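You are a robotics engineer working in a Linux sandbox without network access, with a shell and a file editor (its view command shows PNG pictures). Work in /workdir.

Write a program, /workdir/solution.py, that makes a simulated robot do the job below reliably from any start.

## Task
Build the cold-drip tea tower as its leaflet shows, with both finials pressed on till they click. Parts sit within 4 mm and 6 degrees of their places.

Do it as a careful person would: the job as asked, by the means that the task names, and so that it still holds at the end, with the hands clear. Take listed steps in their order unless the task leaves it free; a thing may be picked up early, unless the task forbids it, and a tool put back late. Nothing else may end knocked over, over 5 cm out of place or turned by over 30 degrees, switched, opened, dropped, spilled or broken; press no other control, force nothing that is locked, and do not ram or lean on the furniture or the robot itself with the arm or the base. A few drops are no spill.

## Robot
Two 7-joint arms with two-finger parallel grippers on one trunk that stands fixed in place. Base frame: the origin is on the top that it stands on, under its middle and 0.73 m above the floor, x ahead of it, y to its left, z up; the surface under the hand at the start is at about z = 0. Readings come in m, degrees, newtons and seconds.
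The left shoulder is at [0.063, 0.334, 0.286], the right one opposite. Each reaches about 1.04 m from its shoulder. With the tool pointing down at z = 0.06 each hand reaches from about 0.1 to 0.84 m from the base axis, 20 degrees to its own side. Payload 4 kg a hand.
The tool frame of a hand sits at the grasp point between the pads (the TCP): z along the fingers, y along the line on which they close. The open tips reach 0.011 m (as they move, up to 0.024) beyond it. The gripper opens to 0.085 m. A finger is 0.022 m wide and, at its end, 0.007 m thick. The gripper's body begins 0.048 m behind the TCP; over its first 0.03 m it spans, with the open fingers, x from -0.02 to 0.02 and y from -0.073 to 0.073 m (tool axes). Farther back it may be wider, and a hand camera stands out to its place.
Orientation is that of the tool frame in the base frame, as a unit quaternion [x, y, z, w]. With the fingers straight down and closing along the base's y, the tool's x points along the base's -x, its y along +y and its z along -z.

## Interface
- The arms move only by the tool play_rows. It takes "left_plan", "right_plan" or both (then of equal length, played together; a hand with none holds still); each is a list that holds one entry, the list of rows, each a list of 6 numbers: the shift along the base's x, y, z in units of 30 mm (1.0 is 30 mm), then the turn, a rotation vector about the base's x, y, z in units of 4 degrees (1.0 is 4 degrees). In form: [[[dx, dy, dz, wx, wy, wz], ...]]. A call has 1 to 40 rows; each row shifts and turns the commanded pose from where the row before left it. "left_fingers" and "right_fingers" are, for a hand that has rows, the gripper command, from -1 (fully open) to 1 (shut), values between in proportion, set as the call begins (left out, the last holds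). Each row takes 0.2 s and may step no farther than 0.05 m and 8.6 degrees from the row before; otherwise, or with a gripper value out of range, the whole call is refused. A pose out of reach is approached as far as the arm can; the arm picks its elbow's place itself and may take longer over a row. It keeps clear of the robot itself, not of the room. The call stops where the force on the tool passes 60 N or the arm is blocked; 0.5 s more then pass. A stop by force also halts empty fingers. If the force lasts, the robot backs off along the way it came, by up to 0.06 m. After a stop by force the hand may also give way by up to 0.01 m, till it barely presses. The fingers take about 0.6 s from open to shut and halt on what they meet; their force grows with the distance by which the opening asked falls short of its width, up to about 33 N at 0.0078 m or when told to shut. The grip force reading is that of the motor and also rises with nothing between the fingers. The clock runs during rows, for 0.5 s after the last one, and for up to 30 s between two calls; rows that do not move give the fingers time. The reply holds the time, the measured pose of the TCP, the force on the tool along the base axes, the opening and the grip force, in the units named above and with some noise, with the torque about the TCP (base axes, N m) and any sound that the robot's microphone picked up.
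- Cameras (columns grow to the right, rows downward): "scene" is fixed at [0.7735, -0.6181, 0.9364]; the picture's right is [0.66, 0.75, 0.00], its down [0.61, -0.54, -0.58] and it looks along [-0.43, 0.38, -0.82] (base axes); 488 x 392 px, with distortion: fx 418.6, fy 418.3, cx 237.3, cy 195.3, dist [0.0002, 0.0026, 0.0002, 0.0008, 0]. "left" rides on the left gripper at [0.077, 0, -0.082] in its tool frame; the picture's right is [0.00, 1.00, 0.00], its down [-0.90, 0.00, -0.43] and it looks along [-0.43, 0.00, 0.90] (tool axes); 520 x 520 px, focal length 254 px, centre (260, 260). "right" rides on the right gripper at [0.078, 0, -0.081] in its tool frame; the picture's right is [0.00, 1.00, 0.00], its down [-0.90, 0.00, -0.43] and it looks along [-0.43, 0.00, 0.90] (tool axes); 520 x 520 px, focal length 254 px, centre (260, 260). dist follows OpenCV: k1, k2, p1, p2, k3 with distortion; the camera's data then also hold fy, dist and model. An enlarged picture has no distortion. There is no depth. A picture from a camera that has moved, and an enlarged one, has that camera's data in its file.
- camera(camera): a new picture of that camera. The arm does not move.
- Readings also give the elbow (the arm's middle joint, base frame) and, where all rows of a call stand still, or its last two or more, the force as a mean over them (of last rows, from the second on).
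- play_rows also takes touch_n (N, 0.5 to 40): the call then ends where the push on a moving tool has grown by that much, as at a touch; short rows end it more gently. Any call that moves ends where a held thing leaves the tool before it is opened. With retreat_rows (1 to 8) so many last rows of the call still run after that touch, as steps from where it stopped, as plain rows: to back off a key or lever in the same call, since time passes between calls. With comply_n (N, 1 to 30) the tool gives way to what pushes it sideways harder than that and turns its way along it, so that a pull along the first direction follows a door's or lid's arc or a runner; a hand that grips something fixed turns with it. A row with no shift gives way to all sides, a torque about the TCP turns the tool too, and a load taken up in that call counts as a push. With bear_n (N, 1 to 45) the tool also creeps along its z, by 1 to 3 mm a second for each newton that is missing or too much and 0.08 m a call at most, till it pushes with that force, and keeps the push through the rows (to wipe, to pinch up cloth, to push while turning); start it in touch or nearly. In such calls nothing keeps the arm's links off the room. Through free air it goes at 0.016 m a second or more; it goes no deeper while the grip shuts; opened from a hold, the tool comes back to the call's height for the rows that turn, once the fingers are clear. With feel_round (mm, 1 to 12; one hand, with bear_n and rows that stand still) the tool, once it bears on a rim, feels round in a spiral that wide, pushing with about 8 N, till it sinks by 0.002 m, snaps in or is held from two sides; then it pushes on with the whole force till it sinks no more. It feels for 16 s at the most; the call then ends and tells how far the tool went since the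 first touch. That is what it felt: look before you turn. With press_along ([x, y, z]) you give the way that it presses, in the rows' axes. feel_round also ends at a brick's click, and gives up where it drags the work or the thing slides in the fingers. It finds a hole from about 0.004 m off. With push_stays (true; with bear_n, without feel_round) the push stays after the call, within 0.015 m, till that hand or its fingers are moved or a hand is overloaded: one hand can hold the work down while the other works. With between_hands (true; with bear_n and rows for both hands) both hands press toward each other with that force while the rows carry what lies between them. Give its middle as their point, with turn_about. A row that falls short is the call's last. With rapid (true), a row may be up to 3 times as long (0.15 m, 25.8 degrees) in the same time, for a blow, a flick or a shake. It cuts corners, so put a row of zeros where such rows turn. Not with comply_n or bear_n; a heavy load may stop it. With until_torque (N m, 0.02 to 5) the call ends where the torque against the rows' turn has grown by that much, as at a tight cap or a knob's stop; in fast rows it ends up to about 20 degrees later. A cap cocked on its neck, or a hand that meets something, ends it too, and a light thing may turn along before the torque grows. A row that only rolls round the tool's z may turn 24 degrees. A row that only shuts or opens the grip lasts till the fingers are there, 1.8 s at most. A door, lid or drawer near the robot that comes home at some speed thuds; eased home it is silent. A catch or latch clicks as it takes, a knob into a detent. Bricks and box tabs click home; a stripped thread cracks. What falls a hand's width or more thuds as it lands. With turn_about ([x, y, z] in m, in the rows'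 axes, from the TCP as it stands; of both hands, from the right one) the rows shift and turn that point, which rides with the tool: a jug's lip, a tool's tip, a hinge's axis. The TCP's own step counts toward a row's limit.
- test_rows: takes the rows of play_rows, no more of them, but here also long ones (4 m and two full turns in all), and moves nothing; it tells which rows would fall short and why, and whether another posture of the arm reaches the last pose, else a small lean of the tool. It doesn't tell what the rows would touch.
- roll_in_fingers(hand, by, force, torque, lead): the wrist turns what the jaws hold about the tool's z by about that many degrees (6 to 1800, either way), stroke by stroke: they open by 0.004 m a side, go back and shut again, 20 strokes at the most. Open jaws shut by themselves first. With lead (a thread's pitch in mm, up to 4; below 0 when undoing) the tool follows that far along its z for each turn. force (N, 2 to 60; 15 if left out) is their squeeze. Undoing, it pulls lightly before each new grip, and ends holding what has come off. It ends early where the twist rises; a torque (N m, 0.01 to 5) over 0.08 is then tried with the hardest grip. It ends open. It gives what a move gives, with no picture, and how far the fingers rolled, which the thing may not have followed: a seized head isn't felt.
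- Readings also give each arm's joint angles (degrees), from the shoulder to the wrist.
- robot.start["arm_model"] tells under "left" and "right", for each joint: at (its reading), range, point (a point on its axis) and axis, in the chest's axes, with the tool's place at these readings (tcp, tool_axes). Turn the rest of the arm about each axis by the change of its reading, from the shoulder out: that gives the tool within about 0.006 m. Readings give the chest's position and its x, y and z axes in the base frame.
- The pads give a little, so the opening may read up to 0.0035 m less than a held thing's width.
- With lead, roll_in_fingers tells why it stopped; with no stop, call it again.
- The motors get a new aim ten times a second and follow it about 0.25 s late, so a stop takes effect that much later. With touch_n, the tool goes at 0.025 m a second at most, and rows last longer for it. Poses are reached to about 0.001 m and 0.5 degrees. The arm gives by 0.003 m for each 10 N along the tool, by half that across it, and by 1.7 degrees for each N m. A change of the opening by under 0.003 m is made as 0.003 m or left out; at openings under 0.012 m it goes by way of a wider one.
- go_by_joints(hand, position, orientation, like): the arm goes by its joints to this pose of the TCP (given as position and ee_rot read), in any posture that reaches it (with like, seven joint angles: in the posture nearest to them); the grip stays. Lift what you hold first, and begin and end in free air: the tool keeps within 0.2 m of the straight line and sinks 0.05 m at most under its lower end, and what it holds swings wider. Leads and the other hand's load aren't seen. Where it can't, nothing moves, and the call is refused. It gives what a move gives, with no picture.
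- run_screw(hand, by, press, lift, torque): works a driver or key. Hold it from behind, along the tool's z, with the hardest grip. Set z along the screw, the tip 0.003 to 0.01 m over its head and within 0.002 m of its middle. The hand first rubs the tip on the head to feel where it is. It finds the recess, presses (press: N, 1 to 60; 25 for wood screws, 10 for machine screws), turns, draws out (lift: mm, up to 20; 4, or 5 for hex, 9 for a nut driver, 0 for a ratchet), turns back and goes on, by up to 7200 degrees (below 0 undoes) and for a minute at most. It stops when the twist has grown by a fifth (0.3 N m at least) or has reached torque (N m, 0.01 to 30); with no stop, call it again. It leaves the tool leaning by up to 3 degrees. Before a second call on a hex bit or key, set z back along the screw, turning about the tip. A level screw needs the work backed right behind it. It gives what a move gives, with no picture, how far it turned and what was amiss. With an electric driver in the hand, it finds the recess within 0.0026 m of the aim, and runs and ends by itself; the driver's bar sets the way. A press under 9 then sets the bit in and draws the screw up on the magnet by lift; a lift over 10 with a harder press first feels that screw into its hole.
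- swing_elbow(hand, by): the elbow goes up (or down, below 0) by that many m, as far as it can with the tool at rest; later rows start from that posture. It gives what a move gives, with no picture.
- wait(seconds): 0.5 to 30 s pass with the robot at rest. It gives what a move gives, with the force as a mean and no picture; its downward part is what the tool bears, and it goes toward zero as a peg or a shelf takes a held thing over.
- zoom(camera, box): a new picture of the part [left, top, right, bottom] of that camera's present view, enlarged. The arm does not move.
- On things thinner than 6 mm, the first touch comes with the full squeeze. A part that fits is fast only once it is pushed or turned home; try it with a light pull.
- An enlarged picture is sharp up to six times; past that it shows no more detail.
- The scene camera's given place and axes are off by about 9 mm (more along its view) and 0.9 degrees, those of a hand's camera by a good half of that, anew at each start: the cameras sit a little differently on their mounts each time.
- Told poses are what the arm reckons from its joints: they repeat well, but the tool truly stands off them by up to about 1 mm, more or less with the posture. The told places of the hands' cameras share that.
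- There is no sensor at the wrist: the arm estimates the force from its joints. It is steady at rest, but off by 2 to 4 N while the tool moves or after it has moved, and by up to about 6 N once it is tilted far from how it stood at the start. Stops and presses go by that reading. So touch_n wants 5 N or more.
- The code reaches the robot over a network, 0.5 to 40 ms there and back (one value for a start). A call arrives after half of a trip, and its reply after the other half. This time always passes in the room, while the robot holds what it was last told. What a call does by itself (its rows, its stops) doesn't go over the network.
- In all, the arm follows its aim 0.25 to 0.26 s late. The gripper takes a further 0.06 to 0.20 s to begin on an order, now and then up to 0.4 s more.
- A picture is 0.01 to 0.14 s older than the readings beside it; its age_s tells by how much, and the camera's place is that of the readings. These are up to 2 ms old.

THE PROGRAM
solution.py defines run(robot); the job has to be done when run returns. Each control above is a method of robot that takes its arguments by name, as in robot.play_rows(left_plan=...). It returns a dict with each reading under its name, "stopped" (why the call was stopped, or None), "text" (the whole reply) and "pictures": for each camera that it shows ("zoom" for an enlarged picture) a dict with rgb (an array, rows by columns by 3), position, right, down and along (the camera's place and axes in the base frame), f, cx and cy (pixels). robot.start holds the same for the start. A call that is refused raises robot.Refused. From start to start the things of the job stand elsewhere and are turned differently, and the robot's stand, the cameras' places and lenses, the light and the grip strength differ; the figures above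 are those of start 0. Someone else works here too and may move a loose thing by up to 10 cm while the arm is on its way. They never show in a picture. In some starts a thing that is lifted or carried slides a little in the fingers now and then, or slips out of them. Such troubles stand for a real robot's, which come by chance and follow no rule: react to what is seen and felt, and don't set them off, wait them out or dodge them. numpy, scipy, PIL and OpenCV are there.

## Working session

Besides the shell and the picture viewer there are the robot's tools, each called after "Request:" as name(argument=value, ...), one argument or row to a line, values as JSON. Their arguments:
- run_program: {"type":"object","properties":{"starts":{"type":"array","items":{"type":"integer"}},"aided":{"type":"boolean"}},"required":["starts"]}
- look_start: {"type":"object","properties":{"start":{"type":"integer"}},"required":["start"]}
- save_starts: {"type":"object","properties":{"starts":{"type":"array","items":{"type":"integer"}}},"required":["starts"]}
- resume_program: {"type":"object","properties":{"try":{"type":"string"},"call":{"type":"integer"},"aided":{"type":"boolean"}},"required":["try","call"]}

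Start 0 reads:
time: 0.0
left_position: [0.4595, 0.0025, 0.3655]
left_ee_rot: [0.0, 1.0, 0.0, 0.0]
left_wrist_force: [0.0, 0.0, 0.0]
left_moment: [0.0, 0.0, 0.0]
left_opening: 0.0851
left_gripper_force: 0.1
left_joint angles: [35.0, 29.3, -8.3, 57.1, 4.0, 93.9, 138.1]
left_elbow: [0.2309, 0.2168, 0.6529]
right_position: [0.4628, -0.5931, 0.2637]
right_ee_rot: [0.0, 1.0, 0.0, 0.0]
right_wrist_force: [0.0, 0.0, 0.0]
right_moment: [0.0, 0.0, 0.0]
right_opening: 0.0851
right_gripper_force: 0.1
right_joint angles: [-18.9, 26.0, 22.5, 82.3, -10.1, 73.6, -137.9]
right_elbow: [0.235, -0.3959, 0.663]
chest position: [0.0001, -0.0, 0.2858]
chest axes: [[1.0, 0.0, 0.0], [0.0, 1.0, 0.0], [0.0, 0.0, 1.0]]
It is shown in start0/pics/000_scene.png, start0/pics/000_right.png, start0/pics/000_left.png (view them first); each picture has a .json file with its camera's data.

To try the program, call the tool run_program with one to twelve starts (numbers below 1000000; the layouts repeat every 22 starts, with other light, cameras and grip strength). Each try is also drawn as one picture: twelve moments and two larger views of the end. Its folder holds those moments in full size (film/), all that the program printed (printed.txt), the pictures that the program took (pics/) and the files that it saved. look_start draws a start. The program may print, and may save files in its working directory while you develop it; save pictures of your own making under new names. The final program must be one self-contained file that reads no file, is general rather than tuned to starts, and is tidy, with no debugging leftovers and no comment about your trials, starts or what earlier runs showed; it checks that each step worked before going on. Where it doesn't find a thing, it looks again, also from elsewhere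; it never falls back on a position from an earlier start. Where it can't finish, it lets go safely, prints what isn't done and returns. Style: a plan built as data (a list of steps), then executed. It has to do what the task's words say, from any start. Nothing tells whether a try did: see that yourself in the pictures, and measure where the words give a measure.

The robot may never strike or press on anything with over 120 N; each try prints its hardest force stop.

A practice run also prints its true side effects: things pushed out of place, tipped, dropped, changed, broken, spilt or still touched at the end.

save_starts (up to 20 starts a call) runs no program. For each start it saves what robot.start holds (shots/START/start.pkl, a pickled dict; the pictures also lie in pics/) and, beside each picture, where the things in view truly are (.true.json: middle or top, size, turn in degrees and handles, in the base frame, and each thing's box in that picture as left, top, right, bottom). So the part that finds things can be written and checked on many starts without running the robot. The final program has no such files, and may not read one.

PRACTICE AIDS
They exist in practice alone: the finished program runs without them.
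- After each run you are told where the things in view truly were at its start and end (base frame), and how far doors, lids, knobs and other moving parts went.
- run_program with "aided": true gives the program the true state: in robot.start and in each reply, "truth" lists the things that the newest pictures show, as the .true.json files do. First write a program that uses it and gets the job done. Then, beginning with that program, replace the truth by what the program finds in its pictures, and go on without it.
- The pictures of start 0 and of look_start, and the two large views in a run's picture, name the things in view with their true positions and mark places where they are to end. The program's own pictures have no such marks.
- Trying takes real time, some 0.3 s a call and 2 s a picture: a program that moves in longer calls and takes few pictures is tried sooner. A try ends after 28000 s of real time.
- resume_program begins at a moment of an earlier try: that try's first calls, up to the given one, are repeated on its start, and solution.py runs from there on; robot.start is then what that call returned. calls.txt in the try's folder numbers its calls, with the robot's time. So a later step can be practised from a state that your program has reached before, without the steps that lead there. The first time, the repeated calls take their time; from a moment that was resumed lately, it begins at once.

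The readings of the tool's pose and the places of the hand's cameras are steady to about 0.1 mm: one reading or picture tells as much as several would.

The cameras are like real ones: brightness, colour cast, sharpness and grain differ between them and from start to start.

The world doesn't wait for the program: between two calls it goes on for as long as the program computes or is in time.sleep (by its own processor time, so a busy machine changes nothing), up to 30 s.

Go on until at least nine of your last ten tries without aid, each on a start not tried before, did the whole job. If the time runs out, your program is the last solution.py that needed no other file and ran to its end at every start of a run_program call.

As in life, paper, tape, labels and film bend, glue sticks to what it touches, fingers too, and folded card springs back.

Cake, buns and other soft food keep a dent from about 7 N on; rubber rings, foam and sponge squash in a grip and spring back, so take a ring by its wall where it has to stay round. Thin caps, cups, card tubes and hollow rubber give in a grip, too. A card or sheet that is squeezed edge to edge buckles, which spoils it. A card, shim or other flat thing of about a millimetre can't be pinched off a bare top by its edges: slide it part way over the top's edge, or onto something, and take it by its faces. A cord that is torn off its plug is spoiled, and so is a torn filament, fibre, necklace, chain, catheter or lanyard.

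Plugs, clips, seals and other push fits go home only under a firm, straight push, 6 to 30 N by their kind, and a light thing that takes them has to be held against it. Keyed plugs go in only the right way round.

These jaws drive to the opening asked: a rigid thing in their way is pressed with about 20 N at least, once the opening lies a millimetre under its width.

```bash
cd /workdir; ls -laR . | head -50; cat start0/pics/*.json; nproc; free -g; python3 -V; pip list 2>/dev/null | head -100
```

```text
.:
total 16
drwxr-xr-x  4 agent agent 4096 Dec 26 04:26 .
drwxr-xr-x 22 root  root  4096 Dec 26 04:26 ..
drwxr-xr-x  2 agent agent 4096 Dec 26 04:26 pics
drwxr-xr-x  3 agent agent 4096 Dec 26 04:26 start0

./pics:
total 8
drwxr-xr-x 2 agent agent 4096 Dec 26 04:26 .
drwxr-xr-x 4 agent agent 4096 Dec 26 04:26 ..

./start0:
total 12
drwxr-xr-x 3 agent agent 4096 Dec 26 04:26 .
drwxr-xr-x 4 agent agent 4096 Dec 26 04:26 ..
drwxr-xr-x 2 agent agent 4096 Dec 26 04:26 pics

./start0/pics:
total 1036
drwxr-xr-x 2 agent agent   4096 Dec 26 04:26 .
drwxr-xr-x 3 agent agent   4096 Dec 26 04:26 ..
-rw-r--r-- 1 agent agent    196 Jan  1  1970 000_left.json
-rw-r--r-- 1 agent agent 350135 Jan  1  1970 000_left.png
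-rw-r--r-- 1 agent agent    193 Jan  1  1970 000_right.json
-rw-r--r-- 1 agent agent 399100 Jan  1  1970 000_right.png
-rw-r--r-- 1 agent agent    273 Jan  1  1970 000_scene.json
-rw-r--r-- 1 agent agent 282863 Jan  1  1970 000_scene.png
{"position": [0.3828, 0.0039, 0.447], "right": [0.0004, 1.0, -0.0005], "down": [0.9025, -0.0001, 0.4306], "along": [0.4306, -0.0007, -0.9025], "f": 254.2, "cx": 260.0, "cy": 260.0, "age_s": 0.035}{"position": [0.3848, -0.5936, 0.3445], "right": [0.0002, 1.0, -0.0003], "down": [0.9024, -0.0, 0.431], "along": [0.431, -0.0003, -0.9024], "f": 254.2, "cx": 260.0, "cy": 260.0, "age_s": 0.047}{"position": [0.7735, -0.6181, 0.9364], "right": [0.66, 0.7513, 0.0], "down": [0.6132, -0.5386, -0.5779], "along": [-0.4342, 0.3814, -0.8161], "f": 418.6, "cx": 237.3, "cy": 195.3, "fy": 418.3, "dist": [0.0002, 0.0026, 0.0002, 0.0008, 0], "model": "radial", "age_s": 0.027}2
               total        used        free      shared  buff/cache   available
Mem:               3           0           3           0           0           3
Swap:              0           0           0
Python 3.13.15
```

View /workdir/start0/pics/000_scene.png

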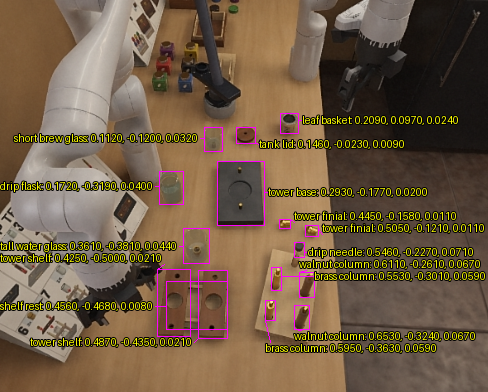

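View /workdir/start0/pics/000_left.png

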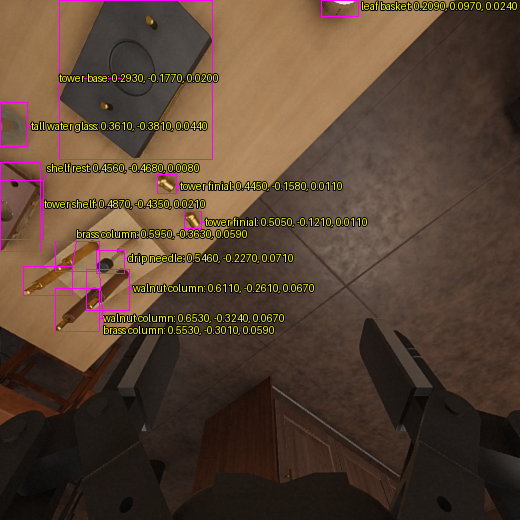

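View /workdir/start0/pics/000_right.png

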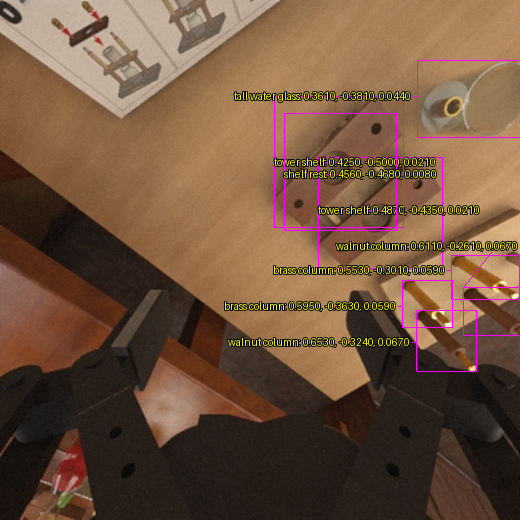

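Request:
save_starts(
  starts=[0,1,2,3,4,5,6,7,8,9,10],
)

```text
shots/0: start.pkl, pics/000_scene.true.json, pics/000_right.true.json, pics/000_left.true.json
shots/1: start.pkl, pics/000_scene.true.json, pics/000_right.true.json, pics/000_left.true.json
shots/2: start.pkl, pics/000_scene.true.json, pics/000_right.true.json, pics/000_left.true.json
shots/3: start.pkl, pics/000_scene.true.json, pics/000_right.true.json, pics/000_left.true.json
shots/4: start.pkl, pics/000_scene.true.json, pics/000_right.true.json, pics/000_left.true.json
shots/5: start.pkl, pics/000_scene.true.json, pics/000_right.true.json, pics/000_left.true.json
shots/6: start.pkl, pics/000_scene.true.json, pics/000_right.true.json, pics/000_left.true.json
shots/7: start.pkl, pics/000_scene.true.json, pics/000_right.true.json, pics/000_left.true.json
shots/8: start.pkl, pics/000_scene.true.json, pics/000_right.true.json, pics/000_left.true.json
shots/9: start.pkl, pics/000_scene.true.json, pics/000_right.true.json, pics/000_left.true.json
shots/10: start.pkl, pics/000_scene.true.json, pics/000_right.true.json, pics/000_left.true.json
```

Request:
look_start(
  start=1,
)

```text
time: 0.0
left_position: [0.487, 0.4903, 0.2747]
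left_ee_rot: [0.0, 1.0, 0.0, 0.0]
left_wrist_force: [0.0, 0.0, 0.0]
left_moment: [0.0, 0.0, 0.0]
left_opening: 0.0852
left_gripper_force: 0.0
left_joint angles: [11.9, 26.6, 50.3, 86.7, -20.7, 76.4, -139.7]
left_elbow: [0.25, 0.2979, 0.66]
right_position: [0.3713, -0.0604, 0.307]
right_ee_rot: [0.0, 1.0, 0.0, 0.0]
right_wrist_force: [0.0, 0.0, 0.0]
right_moment: [0.0, 0.0, 0.0]
right_opening: 0.0852
right_gripper_force: 0.0
right_joint angles: [31.3, 15.4, -12.4, 89.0, 3.4, 76.0, 135.9]
right_elbow: [0.157, -0.2769, 0.6918]
chest position: [0.0, 0.0, 0.286]
chest axes: [[1.0, -0.0002, 0.0], [0.0002, 1.0, 0.0], [0.0, 0.0, 1.0]]
pictures: runs/002_start1/pics/000_scene.png, runs/002_start1/pics/000_right.png, runs/002_start1/pics/000_left.png
```

Request:
save_starts(
  starts=[11,12,13,14,15,16,17,18,19,20,21],
)

```text
shots/11: start.pkl, pics/000_scene.true.json, pics/000_right.true.json, pics/000_left.true.json
shots/12: start.pkl, pics/000_scene.true.json, pics/000_right.true.json, pics/000_left.true.json
shots/13: start.pkl, pics/000_scene.true.json, pics/000_right.true.json, pics/000_left.true.json
shots/14: start.pkl, pics/000_scene.true.json, pics/000_right.true.json, pics/000_left.true.json
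shots/15: start.pkl, pics/000_scene.true.json, pics/000_right.true.json, pics/000_left.true.json
shots/16: start.pkl, pics/000_scene.true.json, pics/000_right.true.json, pics/000_left.true.json
shots/17: start.pkl, pics/000_scene.true.json, pics/000_right.true.json, pics/000_left.true.json
shots/18: start.pkl, pics/000_scene.true.json, pics/000_right.true.json, pics/000_left.true.json
shots/19: start.pkl, pics/000_scene.true.json, pics/000_right.true.json, pics/000_left.true.json
shots/20: start.pkl, pics/000_scene.true.json, pics/000_right.true.json, pics/000_left.true.json
shots/21: start.pkl, pics/000_scene.true.json, pics/000_right.true.json, pics/000_left.true.json
```

View /workdir/runs/002_start1/pics/000_scene.png

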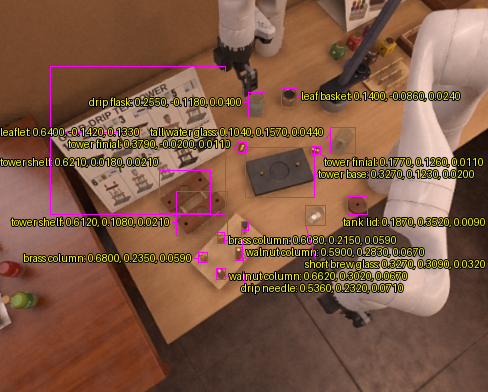

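```bash
cd /workdir; mkdir -p dev; cat > dev/mont.py <<'E'
import pickle, numpy as np, cv2, json
for part,rng in enumerate([range(0,12),range(12,22)]):
    ims=[]
    for s in rng:
        d=pickle.load(open(f'shots/{s}/start.pkl','rb'))
        im=d['pictures']['scene']['rgb'][:,:,::-1].copy()
        im=cv2.resize(im,(488,392))
        cv2.putText(im,str(s),(5,25),0,0.8,(0,255,0),2)
        ims.append(im)
    while len(ims)%4: ims.append(ims[0]*0)
    cv2.imwrite(f'dev/mont{part}.png',np.vstack([np.hstack(ims[i:i+4]) for i in range(0,len(ims),4)]))
for s in range(22):
    d=pickle.load(open(f'shots/{s}/start.pkl','rb'))
    p=d['pictures']['scene']
    print(s,p['rgb'].shape,p['position'],p['along'],p['f'],p.get('dist'),d['left_position'],d['right_position'],d['chest position'])
    th={}
    for c in ['scene','left','right']:
        for t in json.load(open(f'shots/{s}/pics/000_{c}.true.json'))['things']:
            th[(t['name'],tuple(t['centre']))]=t
    for k in sorted(th):
        t=th[k];print('   ',t['name'],t['centre'],t['size'],t['yaw'],t['tilt'])
E
python3 dev/mont.py > dev/truth.txt; head -120 dev/truth.txt
```

```text
0 (392, 488, 3) [ 0.7735 -0.6181  0.9364] [-0.4342  0.3814 -0.8161] 418.6 [0.0002 0.0026 0.0002 0.0008 0.    ] [0.4595, 0.0025, 0.3655] [0.4628, -0.5931, 0.2637] [0.0001, -0.0, 0.2858]
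    brass column [0.553, -0.301, 0.059] [0.016, 0.016, 0.106] 124.0 0
    brass column [0.595, -0.363, 0.059] [0.016, 0.016, 0.106] 124.0 0
    drip flask [0.172, -0.319, 0.04] [0.058, 0.058, 0.08] -37.0 0
    drip needle [0.546, -0.227, 0.071] [0.018, 0.018, 0.102] 124.0 0
    leaf basket [0.209, 0.097, 0.024] [0.052, 0.052, 0.047] 168.0 0
    shelf rest [0.456, -0.468, 0.008] [0.11, 0.15, 0.016] 136.0 0
    short brew glass [0.112, -0.12, 0.032] [0.05, 0.05, 0.064] -90.0 0
    tall water glass [0.361, -0.381, 0.044] [0.058, 0.058, 0.088] -46.0 0
    tank lid [0.146, -0.023, 0.009] [0.058, 0.058, 0.018] 76.0 0
    tower base [0.293, -0.177, 0.02] [0.2, 0.12, 0.04] 139.0 0
    tower finial [0.445, -0.158, 0.011] [0.022, 0.022, 0.028] 50.0 85
    tower finial [0.505, -0.121, 0.011] [0.022, 0.022, 0.028] 25.0 85
    tower shelf [0.425, -0.5, 0.021] [0.156, 0.056, 0.01] 136.0 0
    tower shelf [0.487, -0.435, 0.021] [0.156, 0.056, 0.01] 136.0 0
    walnut column [0.611, -0.261, 0.067] [0.02, 0.02, 0.121] 124.0 0
    walnut column [0.653, -0.324, 0.067] [0.02, 0.02, 0.121] 124.0 0
1 (392, 488, 3) [0.6677 0.4111 0.996 ] [-0.1849 -0.2874 -0.9398] 329.0 [0.0002 0.0026 0.0002 0.0008 0.    ] [0.487, 0.4903, 0.2747] [0.3713, -0.0604, 0.307] [0.0, 0.0, 0.286]
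    brass column [0.608, 0.215, 0.059] [0.016, 0.016, 0.106] -165.0 0
    brass column [0.68, 0.235, 0.059] [0.016, 0.016, 0.106] -165.0 0
    drip flask [0.255, -0.118, 0.04] [0.058, 0.058, 0.08] 109.0 0
    drip needle [0.536, 0.232, 0.071] [0.018, 0.018, 0.102] -165.0 0
    leaf basket [0.14, -0.086, 0.024] [0.052, 0.052, 0.047] 147.0 0
    leaflet [0.64, -0.142, 0.133] [0.42, 0.193, 0.265] 179.0 0
    short brew glass [0.327, 0.309, 0.032] [0.05, 0.05, 0.064] 163.0 0
    tall water glass [0.104, 0.157, 0.044] [0.058, 0.058, 0.088] -171.0 0
    tank lid [0.187, 0.352, 0.009] [0.058, 0.058, 0.018] 147.0 0
    tower base [0.327, 0.123, 0.02] [0.2, 0.12, 0.04] -17.0 0
    tower finial [0.177, 0.126, 0.011] [0.022, 0.022, 0.028] -52.0 85
    tower finial [0.379, -0.02, 0.011] [0.022, 0.022, 0.028] 35.0 85
    tower shelf [0.612, 0.108, 0.021] [0.156, 0.056, 0.01] -174.0 0
    tower shelf [0.621, 0.018, 0.021] [0.156, 0.056, 0.01] -174.0 0
    walnut column [0.59, 0.283, 0.067] [0.02, 0.02, 0.121] -165.0 0
    walnut column [0.662, 0.302, 0.067] [0.02, 0.02, 0.121] -165.0 0
2 (392, 488, 3) [0.0847 0.2214 0.9365] [ 0.3674 -0.1022 -0.9244] 396.2 [0.0002 0.0026 0.0002 0.0008 0.    ] [0.447, 0.4464, 0.3398] [0.3728, -0.0478, 0.2988] [-0.0, -0.0001, 0.2858]
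    brass column [0.608, 0.198, 0.059] [0.016, 0.016, 0.106] 178.0 0
    brass column [0.683, 0.196, 0.059] [0.016, 0.016, 0.106] 178.0 0
    drip flask [0.158, 0.264, 0.04] [0.058, 0.058, 0.08] -155.0 0
    drip needle [0.544, 0.235, 0.071] [0.018, 0.018, 0.102] 178.0 0
    leaf basket [0.407, 0.233, 0.024] [0.052, 0.052, 0.047] -144.0 0
    leaflet [0.488, -0.248, 0.133] [0.42, 0.193, 0.265] -160.0 0
    short brew glass [0.174, -0.105, 0.032] [0.05, 0.05, 0.064] -96.0 0
    tall water glass [0.279, -0.018, 0.044] [0.058, 0.058, 0.088] 8.0 0
    tank lid [0.304, 0.253, 0.009] [0.058, 0.058, 0.018] 11.0 0
    tower base [0.32, 0.11, 0.02] [0.2, 0.12, 0.04] 180.0 0
    tower finial [0.1, 0.088, 0.011] [0.022, 0.022, 0.028] 165.0 85
    tower finial [0.411, 0.313, 0.011] [0.022, 0.022, 0.028] -131.0 85
    tower shelf [0.556, -0.001, 0.021] [0.156, 0.056, 0.01] 169.0 0
    tower shelf [0.573, 0.087, 0.021] [0.156, 0.056, 0.01] 169.0 0
    walnut column [0.61, 0.268, 0.067] [0.02, 0.02, 0.121] 178.0 0
    walnut column [0.685, 0.266, 0.067] [0.02, 0.02, 0.121] 178.0 0
3 (392, 488, 3) [ 0.388  -0.0899  1.0885] [ 0.0319 -0.0931 -0.9951] 424.4 [0.0002 0.0026 0.0002 0.0008 0.    ] [0.5354, -0.0905, 0.2764] [0.3963, -0.4859, 0.3284] [-0.0, -0.0, 0.2859]
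    brass column [0.556, -0.277, 0.059] [0.016, 0.016, 0.106] 144.0 0
    brass column [0.617, -0.321, 0.059] [0.016, 0.016, 0.106] 144.0 0
    column rack [0.583, -0.253, 0.033] [0.205, 0.12, 0.065] 144.0 0
    drip flask [0.201, 0.05, 0.04] [0.058, 0.058, 0.08] -69.0 0
    drip needle [0.524, -0.21, 0.071] [0.018, 0.018, 0.102] 144.0 0
    leaf basket [0.326, -0.071, 0.024] [0.052, 0.052, 0.047] 25.0 0
    short brew glass [0.148, -0.224, 0.032] [0.05, 0.05, 0.064] -114.0 0
    tall water glass [0.017, -0.157, 0.044] [0.058, 0.058, 0.088] -158.0 0
    tank lid [0.249, -0.14, 0.009] [0.058, 0.058, 0.018] 25.0 0
    tower base [0.309, -0.321, 0.02] [0.2, 0.12, 0.04] -135.0 0
    tower finial [0.227, -0.054, 0.011] [0.022, 0.022, 0.028] 92.0 85
    tower finial [0.35, -0.165, 0.011] [0.022, 0.022, 0.028] -26.0 85
    tower shelf [0.386, -0.54, 0.021] [0.156, 0.056, 0.01] 137.0 0
    tower shelf [0.447, -0.474, 0.021] [0.156, 0.056, 0.01] 137.0 0
    walnut column [0.598, -0.22, 0.067] [0.02, 0.02, 0.121] 144.0 0
    walnut column [0.658, -0.264, 0.067] [0.02, 0.02, 0.121] 144.0 0
4 (392, 488, 3) [0.6246 0.0038 1.1248] [-0.1267 -0.13   -0.9834] 422.2 [0.0002 0.0026 0.0002 0.0008 0.    ] [0.5391, 0.0697, 0.2987] [0.3725, -0.2691, 0.3519] [-0.0001, -0.0001, 0.2859]
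    brass column [0.549, -0.206, 0.059] [0.016, 0.016, 0.106] 130.0 0
    brass column [0.597, -0.263, 0.059] [0.016, 0.016, 0.106] 130.0 0
    drip flask [0.149, 0.077, 0.04] [0.058, 0.058, 0.08] 0.0 0
    drip needle [0.533, -0.133, 0.071] [0.018, 0.018, 0.102] 130.0 0
    leaf basket [0.286, 0.071, 0.024] [0.052, 0.052, 0.047] 75.0 0
    shelf rest [0.432, -0.295, 0.008] [0.11, 0.15, 0.016] 122.0 0
    short brew glass [0.184, 0.246, 0.032] [0.05, 0.05, 0.064] 38.0 0
    tall water glass [0.114, -0.118, 0.044] [0.058, 0.058, 0.088] -144.0 0
    tank lid [0.403, 0.038, 0.009] [0.058, 0.058, 0.018] -46.0 0
    tower base [0.301, -0.134, 0.02] [0.2, 0.12, 0.04] -116.0 0
    tower finial [0.166, 0.169, 0.011] [0.022, 0.022, 0.028] 84.0 85
    tower finial [0.51, -0.052, 0.011] [0.022, 0.022, 0.028] 60.0 85
    tower shelf [0.394, -0.319, 0.021] [0.156, 0.056, 0.01] 122.0 0
    tower shelf [0.47, -0.271, 0.021] [0.156, 0.056, 0.01] 122.0 0
    walnut column [0.602, -0.16, 0.067] [0.02, 0.02, 0.121] 130.0 0
    walnut column [0.651, -0.218, 0.067] [0.02, 0.02, 0.121] 130.0 0
5 (392, 488, 3) [0.4908 0.3524 1.0357] [-0.0838 -0.2046 -0.9752] 390.8 [0.0002 0.0026 0.0002 0.0008 0.    ] [0.4258, 0.3379, 0.2792] [0.3747, -0.034, 0.3065] [-0.0001, 0.0, 0.2859]
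    brass column [0.575, 0.215, 0.059] [0.016, 0.016, 0.106] 163.0 0
    brass column [0.647, 0.194, 0.059] [0.016, 0.016, 0.106] 163.0 0
    drip flask [0.027, 0.101, 0.04] [0.058, 0.058, 0.08] -12.0 0
    drip needle [0.523, 0.268, 0.071] [0.018, 0.018, 0.102] 163.0 0
    leaf basket [0.172, -0.053, 0.024] [0.052, 0.052, 0.047] 57.0 0
    leaflet [0.535, -0.206, 0.133] [0.42, 0.193, 0.265] -170.0 0
    short brew glass [0.065, -0.127, 0.032] [0.05, 0.05, 0.064] 50.0 0
    tall water glass [0.262, -0.011, 0.044] [0.058, 0.058, 0.088] -169.0 0
    tank lid [-0.055, 0.201, 0.009] [0.058, 0.058, 0.018] 118.0 0
    tower base [0.3, 0.143, 0.02] [0.2, 0.12, 0.04] 178.0 0
    tower finial [0.17, 0.247, 0.011] [0.022, 0.022, 0.028] 26.0 85
    tower finial [0.31, 0.266, 0.011] [0.022, 0.022, 0.028] -82.0 85
    tower shelf [0.574, 0.007, 0.021] [0.156, 0.056, 0.01] 169.0 0
    tower shelf [0.591, 0.095, 0.021] [0.156, 0.056, 0.01] 169.0 0
    walnut column [0.595, 0.282, 0.067] [0.02, 0.02, 0.121] 163.0 0
    walnut column [0.667, 0.26, 0.067] [0.02, 0.02, 0.121] 163.0 0
6 (392, 488, 3) [0.1993 0.2389 1.0483] [ 0.216  -0.0675 -0.9741] 434.9 [0.0002 0.0026 0.0002 0.0008 0.    ] [0.4438, 0.4428, 0.3157] [0.3752, -0.0174, 0.2985] [-0.0001, 0.0002, 0.2857]
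    brass column [0.559, 0.248, 0.059] [0.016, 0.016, 0.106] 172.0 0
    brass column [0.634, 0.238, 0.059] [0.016, 0.016, 0.106] 172.0 0
    drip flask [0.109, 0.008, 0.04] [0.058, 0.058, 0.08] -106.0 0
    drip needle [0.5, 0.293, 0.071] [0.018, 0.018, 0.102] 172.0 0
    leaf basket [0.105, 0.142, 0.024] [0.052, 0.052, 0.047] 172.0 0
    leaflet [0.452, -0.273, 0.133] [0.42, 0.193, 0.265] -172.0 0
    short brew glass [0.195, -0.002, 0.032] [0.05, 0.05, 0.064] 37.0 0
    tall water glass [0.295, -0.041, 0.044] [0.058, 0.058, 0.088] -67.0 0
    tank lid [0.111, -0.172, 0.009] [0.058, 0.058, 0.018] -114.0 0
    tower base [0.35, 0.115, 0.02] [0.2, 0.12, 0.04] -175.0 0
    tower finial [0.184, 0.268, 0.011] [0.022, 0.022, 0.028] -12.0 85
    tower finial [0.355, 0.305, 0.011] [0.022, 0.022, 0.028] -97.0 85
    tower shelf [0.56, 0.15, 0.021] [0.156, 0.056, 0.01] -169.0 0
    tower shelf [0.577, 0.062, 0.021] [0.156, 0.056, 0.01] -169.0 0
    walnut column [0.57, 0.318, 0.067] [0.02, 0.02, 0.121] 172.0 0
    walnut column [0.644, 0.307, 0.067] [0.02, 0.02, 0.121] 172.0 0
7 (392, 488, 3) [ 0.6889 -0.0202  1.0625] [-0.2484 -0.1842 -0.951 ] 490.6 [0.0002 0.0026 0.0002 0.0008 0.    ] [0.4546, -0.0695, 0.3662] [0.4415, -0.487, 0.2629] [0.0002, 0.0001, 0.2858]
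```

View /workdir/dev/mont0.png

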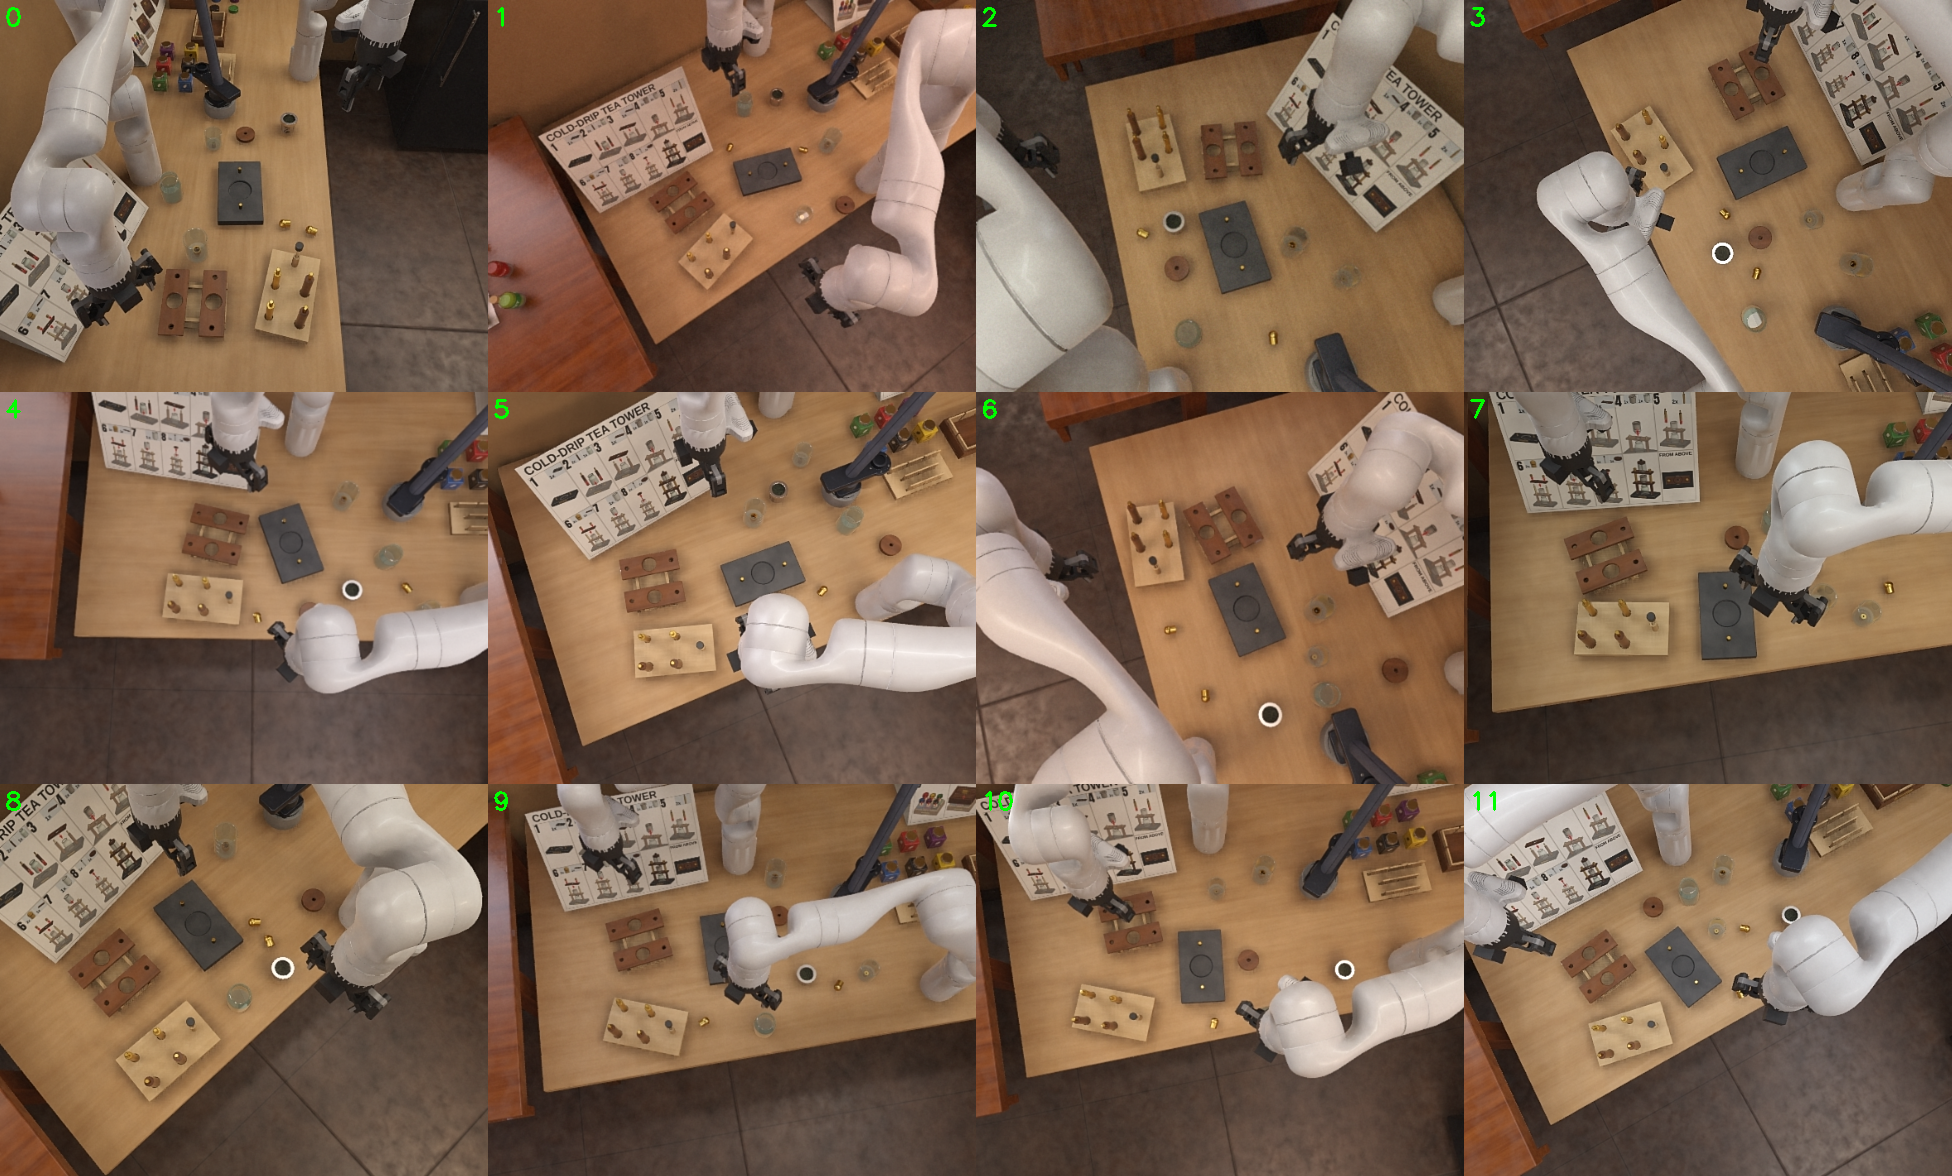

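View /workdir/dev/mont1.png

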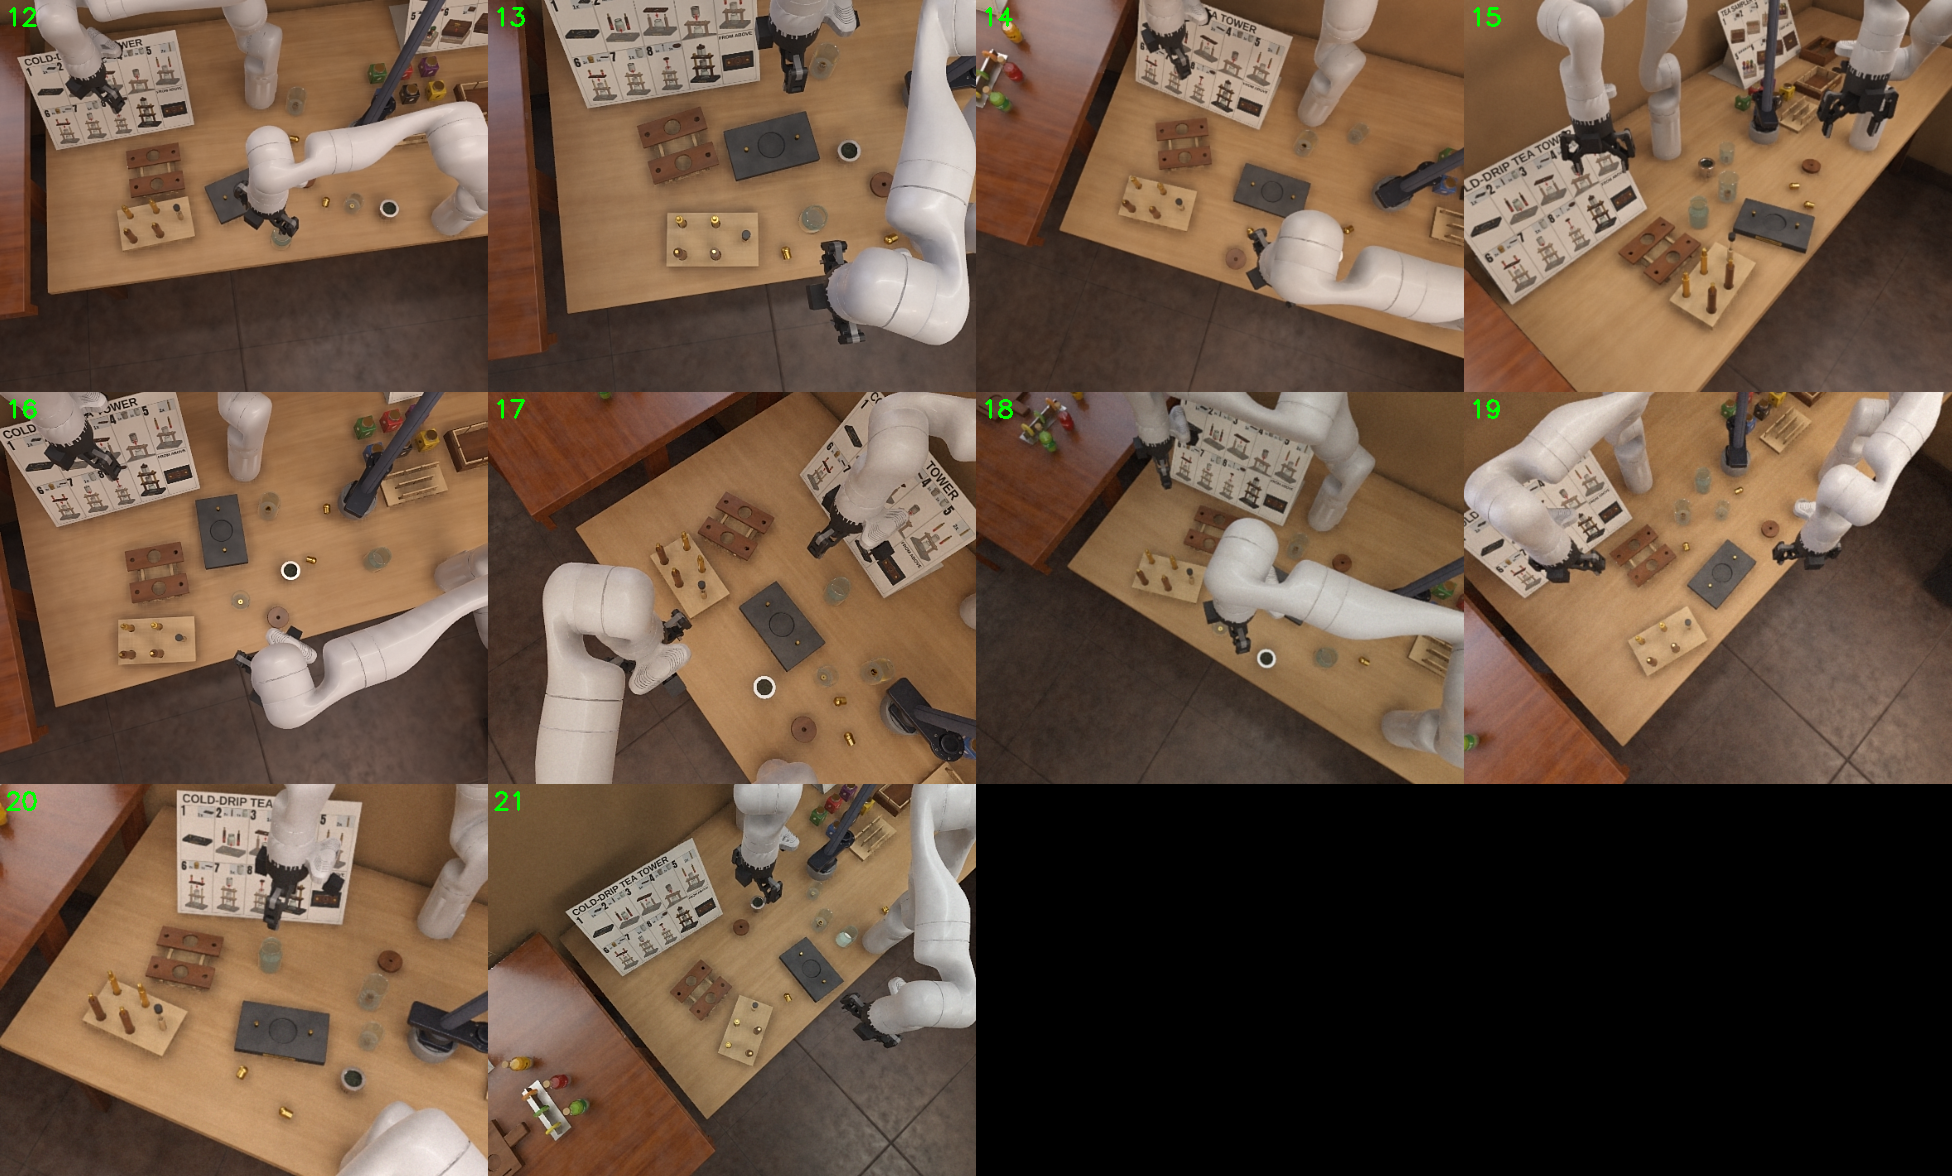

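```bash
cd /workdir; cat > solution.py <<'E'
import numpy as np, cv2
def run(robot):
    print([m for m in dir(robot) if not m.startswith('_')])
    print(robot.start.get('truth'))
    boxes=[[50,65,140,140],[120,65,210,140],[60,130,150,215],[130,100,230,185],[45,60,230,215],[185,205,275,295],[155,165,230,240],[240,140,320,200],[230,80,310,160],[295,120,375,230]]
    for i,b in enumerate(boxes):
        r=robot.zoom(camera='scene',box=b)
        p=r['pictures']['zoom']
        print({k:(v.shape if k=='rgb' else v) for k,v in p.items()})
        cv2.imwrite(f'z{i}.png',p['rgb'][:,:,::-1])
    print(r['text'])
    print(r.get('truth'))
E
```

```text
(no output)
```

Request:
run_program(
  starts=[1],
  aided=true,
)

```text
start 1: the program ran to its end; ended at 0 s after 10 calls; force stops 0; side effects: none; picture: runs/004_start1/film.png
truly, at the start (base frame, m): tower base middle [0.327, 0.123, 0.02], turned -17.0 degrees; drip flask middle [0.255, -0.118, 0.04], turned 109.0 degrees; walnut column middle [0.662, 0.302, 0.067], turned -165.0 degrees; brass column middle [0.68, 0.235, 0.059], turned -165.0 degrees; tower shelf middle [0.612, 0.108, 0.021], turned -174.0 degrees; walnut column middle [0.59, 0.283, 0.067], turned -165.0 degrees; brass column middle [0.608, 0.215, 0.059], turned -165.0 degrees; tower shelf middle [0.621, 0.018, 0.021], turned -174.0 degrees; short brew glass middle [0.327, 0.309, 0.032], turned 163.0 degrees; leaf basket middle [0.14, -0.086, 0.024], turned 147.0 degrees; tall water glass middle [0.104, 0.157, 0.044], turned -171.0 degrees; tank lid middle [0.187, 0.352, 0.009], turned 147.0 degrees; drip needle middle [0.536, 0.232, 0.071], turned -165.0 degrees; tower finial middle [0.379, -0.02, 0.011], turned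 35.0 degrees; tower finial middle [0.177, 0.126, 0.011], turned -52.0 degrees; leaflet middle [0.64, -0.142, 0.133], turned 179.0 degrees
truly, at the end (base frame, m): tower base middle [0.327, 0.123, 0.02], turned -17.0 degrees; drip flask middle [0.255, -0.118, 0.04], turned 109.0 degrees; walnut column middle [0.662, 0.302, 0.067], turned -165.0 degrees; brass column middle [0.68, 0.235, 0.059], turned -165.0 degrees; tower shelf middle [0.612, 0.108, 0.021], turned -174.0 degrees; walnut column middle [0.59, 0.283, 0.067], turned -165.0 degrees; brass column middle [0.608, 0.215, 0.059], turned -165.0 degrees; tower shelf middle [0.621, 0.018, 0.021], turned -174.0 degrees; short brew glass middle [0.327, 0.309, 0.032], turned 163.0 degrees; leaf basket middle [0.14, -0.086, 0.024], turned 147.0 degrees; tall water glass middle [0.104, 0.157, 0.044], turned -171.0 degrees; tank lid middle [0.187, 0.352, 0.009], turned 147.0 degrees; drip needle middle [0.536, 0.232, 0.071], turned -165.0 degrees; tower finial middle [0.379, -0.02, 0.011], turned 35.0 degrees; tower finial middle [0.177, 0.126, 0.011], turned -52.0 degrees; leaflet middle [0.64, -0.142, 0.133], turned 179.0 degrees
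n': array([ 0.5085,  0.7904, -0.3417]), 'along': array([-0.1849, -0.2874, -0.9398]), 'f': 1170.8, 'cx': -103.4, 'cy': 268.1, 'age_s': 0.042, 'rgb': (392, 488, 3)}
3.56 times; it has an f, cx and cy of its own
[{'name': 'tower base', 'centre': [0.327, 0.123, 0.02], 'size': [0.2, 0.12, 0.04], 'yaw': -17.0, 'tilt': 0, 'foot_top_z': [0.0, 0.04]}, {'name': 'drip flask', 'centre': [0.255, -0.118, 0.04], 'size': [0.058, 0.058, 0.08], 'yaw': 109.0, 'tilt': 0, 'foot_top_z': [0.0, 0.08]}, {'name': 'walnut column', 'centre': [0.662, 0.302, 0.067], 'size': [0.02, 0.02, 0.121], 'yaw': -165.0, 'tilt': 0, 'foot_top_z': [0.006, 0.127]}, {'name': 'brass column', 'centre': [0.68, 0.235, 0.059], 'size': [0.016, 0.016, 0.106], 'yaw': -165.0, 'tilt': 0, 'foot_top_z': [0.006, 0.112]}, {'name': 'tower shelf', 'centre': [0.612, 0.108, 0.021], 'size': [0.156, 0.056, 0.01], 'yaw': -174.0, 'tilt': 0, 'foot_top_z': [0.016, 0.026]}, {'name': 'walnut column', 'centre': [0.59, 0.283, 0.067], 'size': [0.02, 0.02, 0.121], 'yaw': -165.0, 'tilt': 0, 'foot_top_z': [0.006, 0.127]}, {'name': 'brass column', 'centre': [0.608, 0.215, 0.059], 'size': [0.016, 0.016, 0.106], 'yaw': -165.0, 'tilt': 0, 'foot_top_z': [0.006, 0.112]}, {'name': 'tower shelf', 'centre': [0.621, 0.018, 0.021], 'size': [0.156, 0.056, 0.01], 'yaw': -174.0, 'tilt': 0, 'foot_top_z': [0.016, 0.026]}, {'name': 'short brew glass', 'centre': [0.327, 0.309, 0.032], 'size': [0.05, 0.05, 0.064], 'yaw': 163.0, 'tilt': 0, 'foot_top_z': [0.0, 0.064]}, {'name': 'leaf basket', 'centre': [0.14, -0.086, 0.024], 'size': [0.052, 0.052, 0.047], 'yaw': 147.0, 'tilt': 0, 'foot_top_z': [0.0, 0.047]}, {'name': 'tall water glass', 'centre': [0.104, 0.157, 0.044], 'size': [0.058, 0.058, 0.088], 'yaw': -171.0, 'tilt': 0, 'foot_top_z': [0.0, 0.088]}, {'name': 'tank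 lid', 'centre': [0.187, 0.352, 0.009], 'size': [0.058, 0.058, 0.018], 'yaw': 147.0, 'tilt': 0, 'foot_top_z': [0.0, 0.018]}, {'name': 'drip needle', 'centre': [0.536, 0.232, 0.071], 'size': [0.018, 0.018, 0.102], 'yaw': -165.0, 'tilt': 0, 'foot_top_z': [0.02, 0.122]}, {'name': 'tower finial', 'centre': [0.379, -0.02, 0.011], 'size': [0.022, 0.022, 0.028], 'yaw': 35.0, 'tilt': 85, 'foot_top_z': [-0.001, 0.023]}, {'name': 'tower finial', 'centre': [0.177, 0.126, 0.011], 'size': [0.022, 0.022, 0.028], 'yaw': -52.0, 'tilt': 85, 'foot_top_z': [-0.001, 0.023]}, {'name': 'leaflet', 'centre': [0.64, -0.142, 0.133], 'size': [0.42, 0.193, 0.265], 'yaw': 179.0, 'tilt': 0, 'foot_top_z': [0.0, 0.265]}]
```

```bash
cd /workdir; ls -R runs/004_start1; head -c 1500 runs/004_start1/printed.txt; cat runs/004_start1/calls.txt; cd runs/004_start1; python3 -c "
import cv2,numpy as np,glob
f=lambda i: cv2.resize(cv2.imread(glob.glob(f'**/z{i}.png',recursive=True)[0]),None,fx=2,fy=2,interpolation=cv2.INTER_CUBIC)
cv2.imwrite('/workdir/dev/a.png',np.vstack([np.hstack([f(0),f(1)]),np.hstack([f(2),f(3)])]))
cv2.imwrite('/workdir/dev/b.png',np.vstack([np.hstack([f(5),f(6)]),np.hstack([f(8),f(9)])]))
"
```

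```text
runs/004_start1:
calls.txt
film
film.png
pics
printed.txt
solution.py
z0.png
z1.png
z2.png
z3.png
z4.png
z5.png
z6.png
z7.png
z8.png
z9.png

runs/004_start1/film:
00_0s.png
01_0s.png
02_0s.png
03_0s.png
04_0s.png
05_0s.png
06_0s.png
07_0s.png
08_0s.png
09_0s.png
10_0s.png
11_0s.png

runs/004_start1/pics:
000_left.json
000_left.png
000_right.json
000_right.png
000_scene.json
000_scene.png
001_zoom.json
001_zoom.png
002_zoom.json
002_zoom.png
003_zoom.json
003_zoom.png
004_zoom.json
004_zoom.png
005_zoom.json
005_zoom.png
006_zoom.json
006_zoom.png
007_zoom.json
007_zoom.png
008_zoom.json
008_zoom.png
009_zoom.json
009_zoom.png
010_zoom.json
010_zoom.png
['Refused', 'start']
[{'name': 'tower base', 'centre': [0.327, 0.123, 0.02], 'size': [0.2, 0.12, 0.04], 'yaw': -17.0, 'tilt': 0, 'foot_top_z': [0.0, 0.04]}, {'name': 'drip flask', 'centre': [0.255, -0.118, 0.04], 'size': [0.058, 0.058, 0.08], 'yaw': 109.0, 'tilt': 0, 'foot_top_z': [0.0, 0.08]}, {'name': 'walnut column', 'centre': [0.662, 0.302, 0.067], 'size': [0.02, 0.02, 0.121], 'yaw': -165.0, 'tilt': 0, 'foot_top_z': [0.006, 0.127]}, {'name': 'brass column', 'centre': [0.68, 0.235, 0.059], 'size': [0.016, 0.016, 0.106], 'yaw': -165.0, 'tilt': 0, 'foot_top_z': [0.006, 0.112]}, {'name': 'tower shelf', 'centre': [0.612, 0.108, 0.021], 'size': [0.156, 0.056, 0.01], 'yaw': -174.0, 'tilt': 0, 'foot_top_z': [0.016, 0.026]}, {'name': 'walnut column', 'centre': [0.59, 0.283, 0.067], 'size': [0.02, 0.02, 0.121], 'yaw': -165.0, 'tilt': 0, 'foot_top_z': [0.006, 0.127]}, {'name': 'brass column', 'centre': [0.608, 0.215, 0.059], 'size': [0.016, 0.016, 0.106], 'yaw': -165.0, 'tilt': 0, 'foot_top_z': [0.006, 0.112]}, {'name': 'tower shelf', 'centre': [0.621, 0.018, 0.021], 'size': [0.156, 0.056, 0.01], 'yaw': -174.0, 'tilt': 0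, 'foot_top_z': [0.016, 0.026]}, {'name': 'short brew glass', 'centre': [0.327, 0.309, 0.032], 'size': [0.05, 0.05, 0.064], 'yaw': 163.0, 'tilt': 0, 'foot_top_z': [0.0, 0.064]}, {'name': 'leaf basket', 'centre': [0.14, -0.086, 0.024], 'size': [0.052, 0.052, 0.047], 'yaw': 147.0, 'tilt': 0, 'foot_top_z': [0.0, 0.047]}, {'name': 'tall water glass', 'centre': [0.104, 0.1 0.0 s zoom
2 0.1 s zoom
3 0.1 s zoom
4 0.1 s zoom
5 0.1 s zoom
6 0.1 s zoom
7 0.1 s zoom
8 0.2 s zoom
9 0.2 s zoom
10 0.2 s zoom
```

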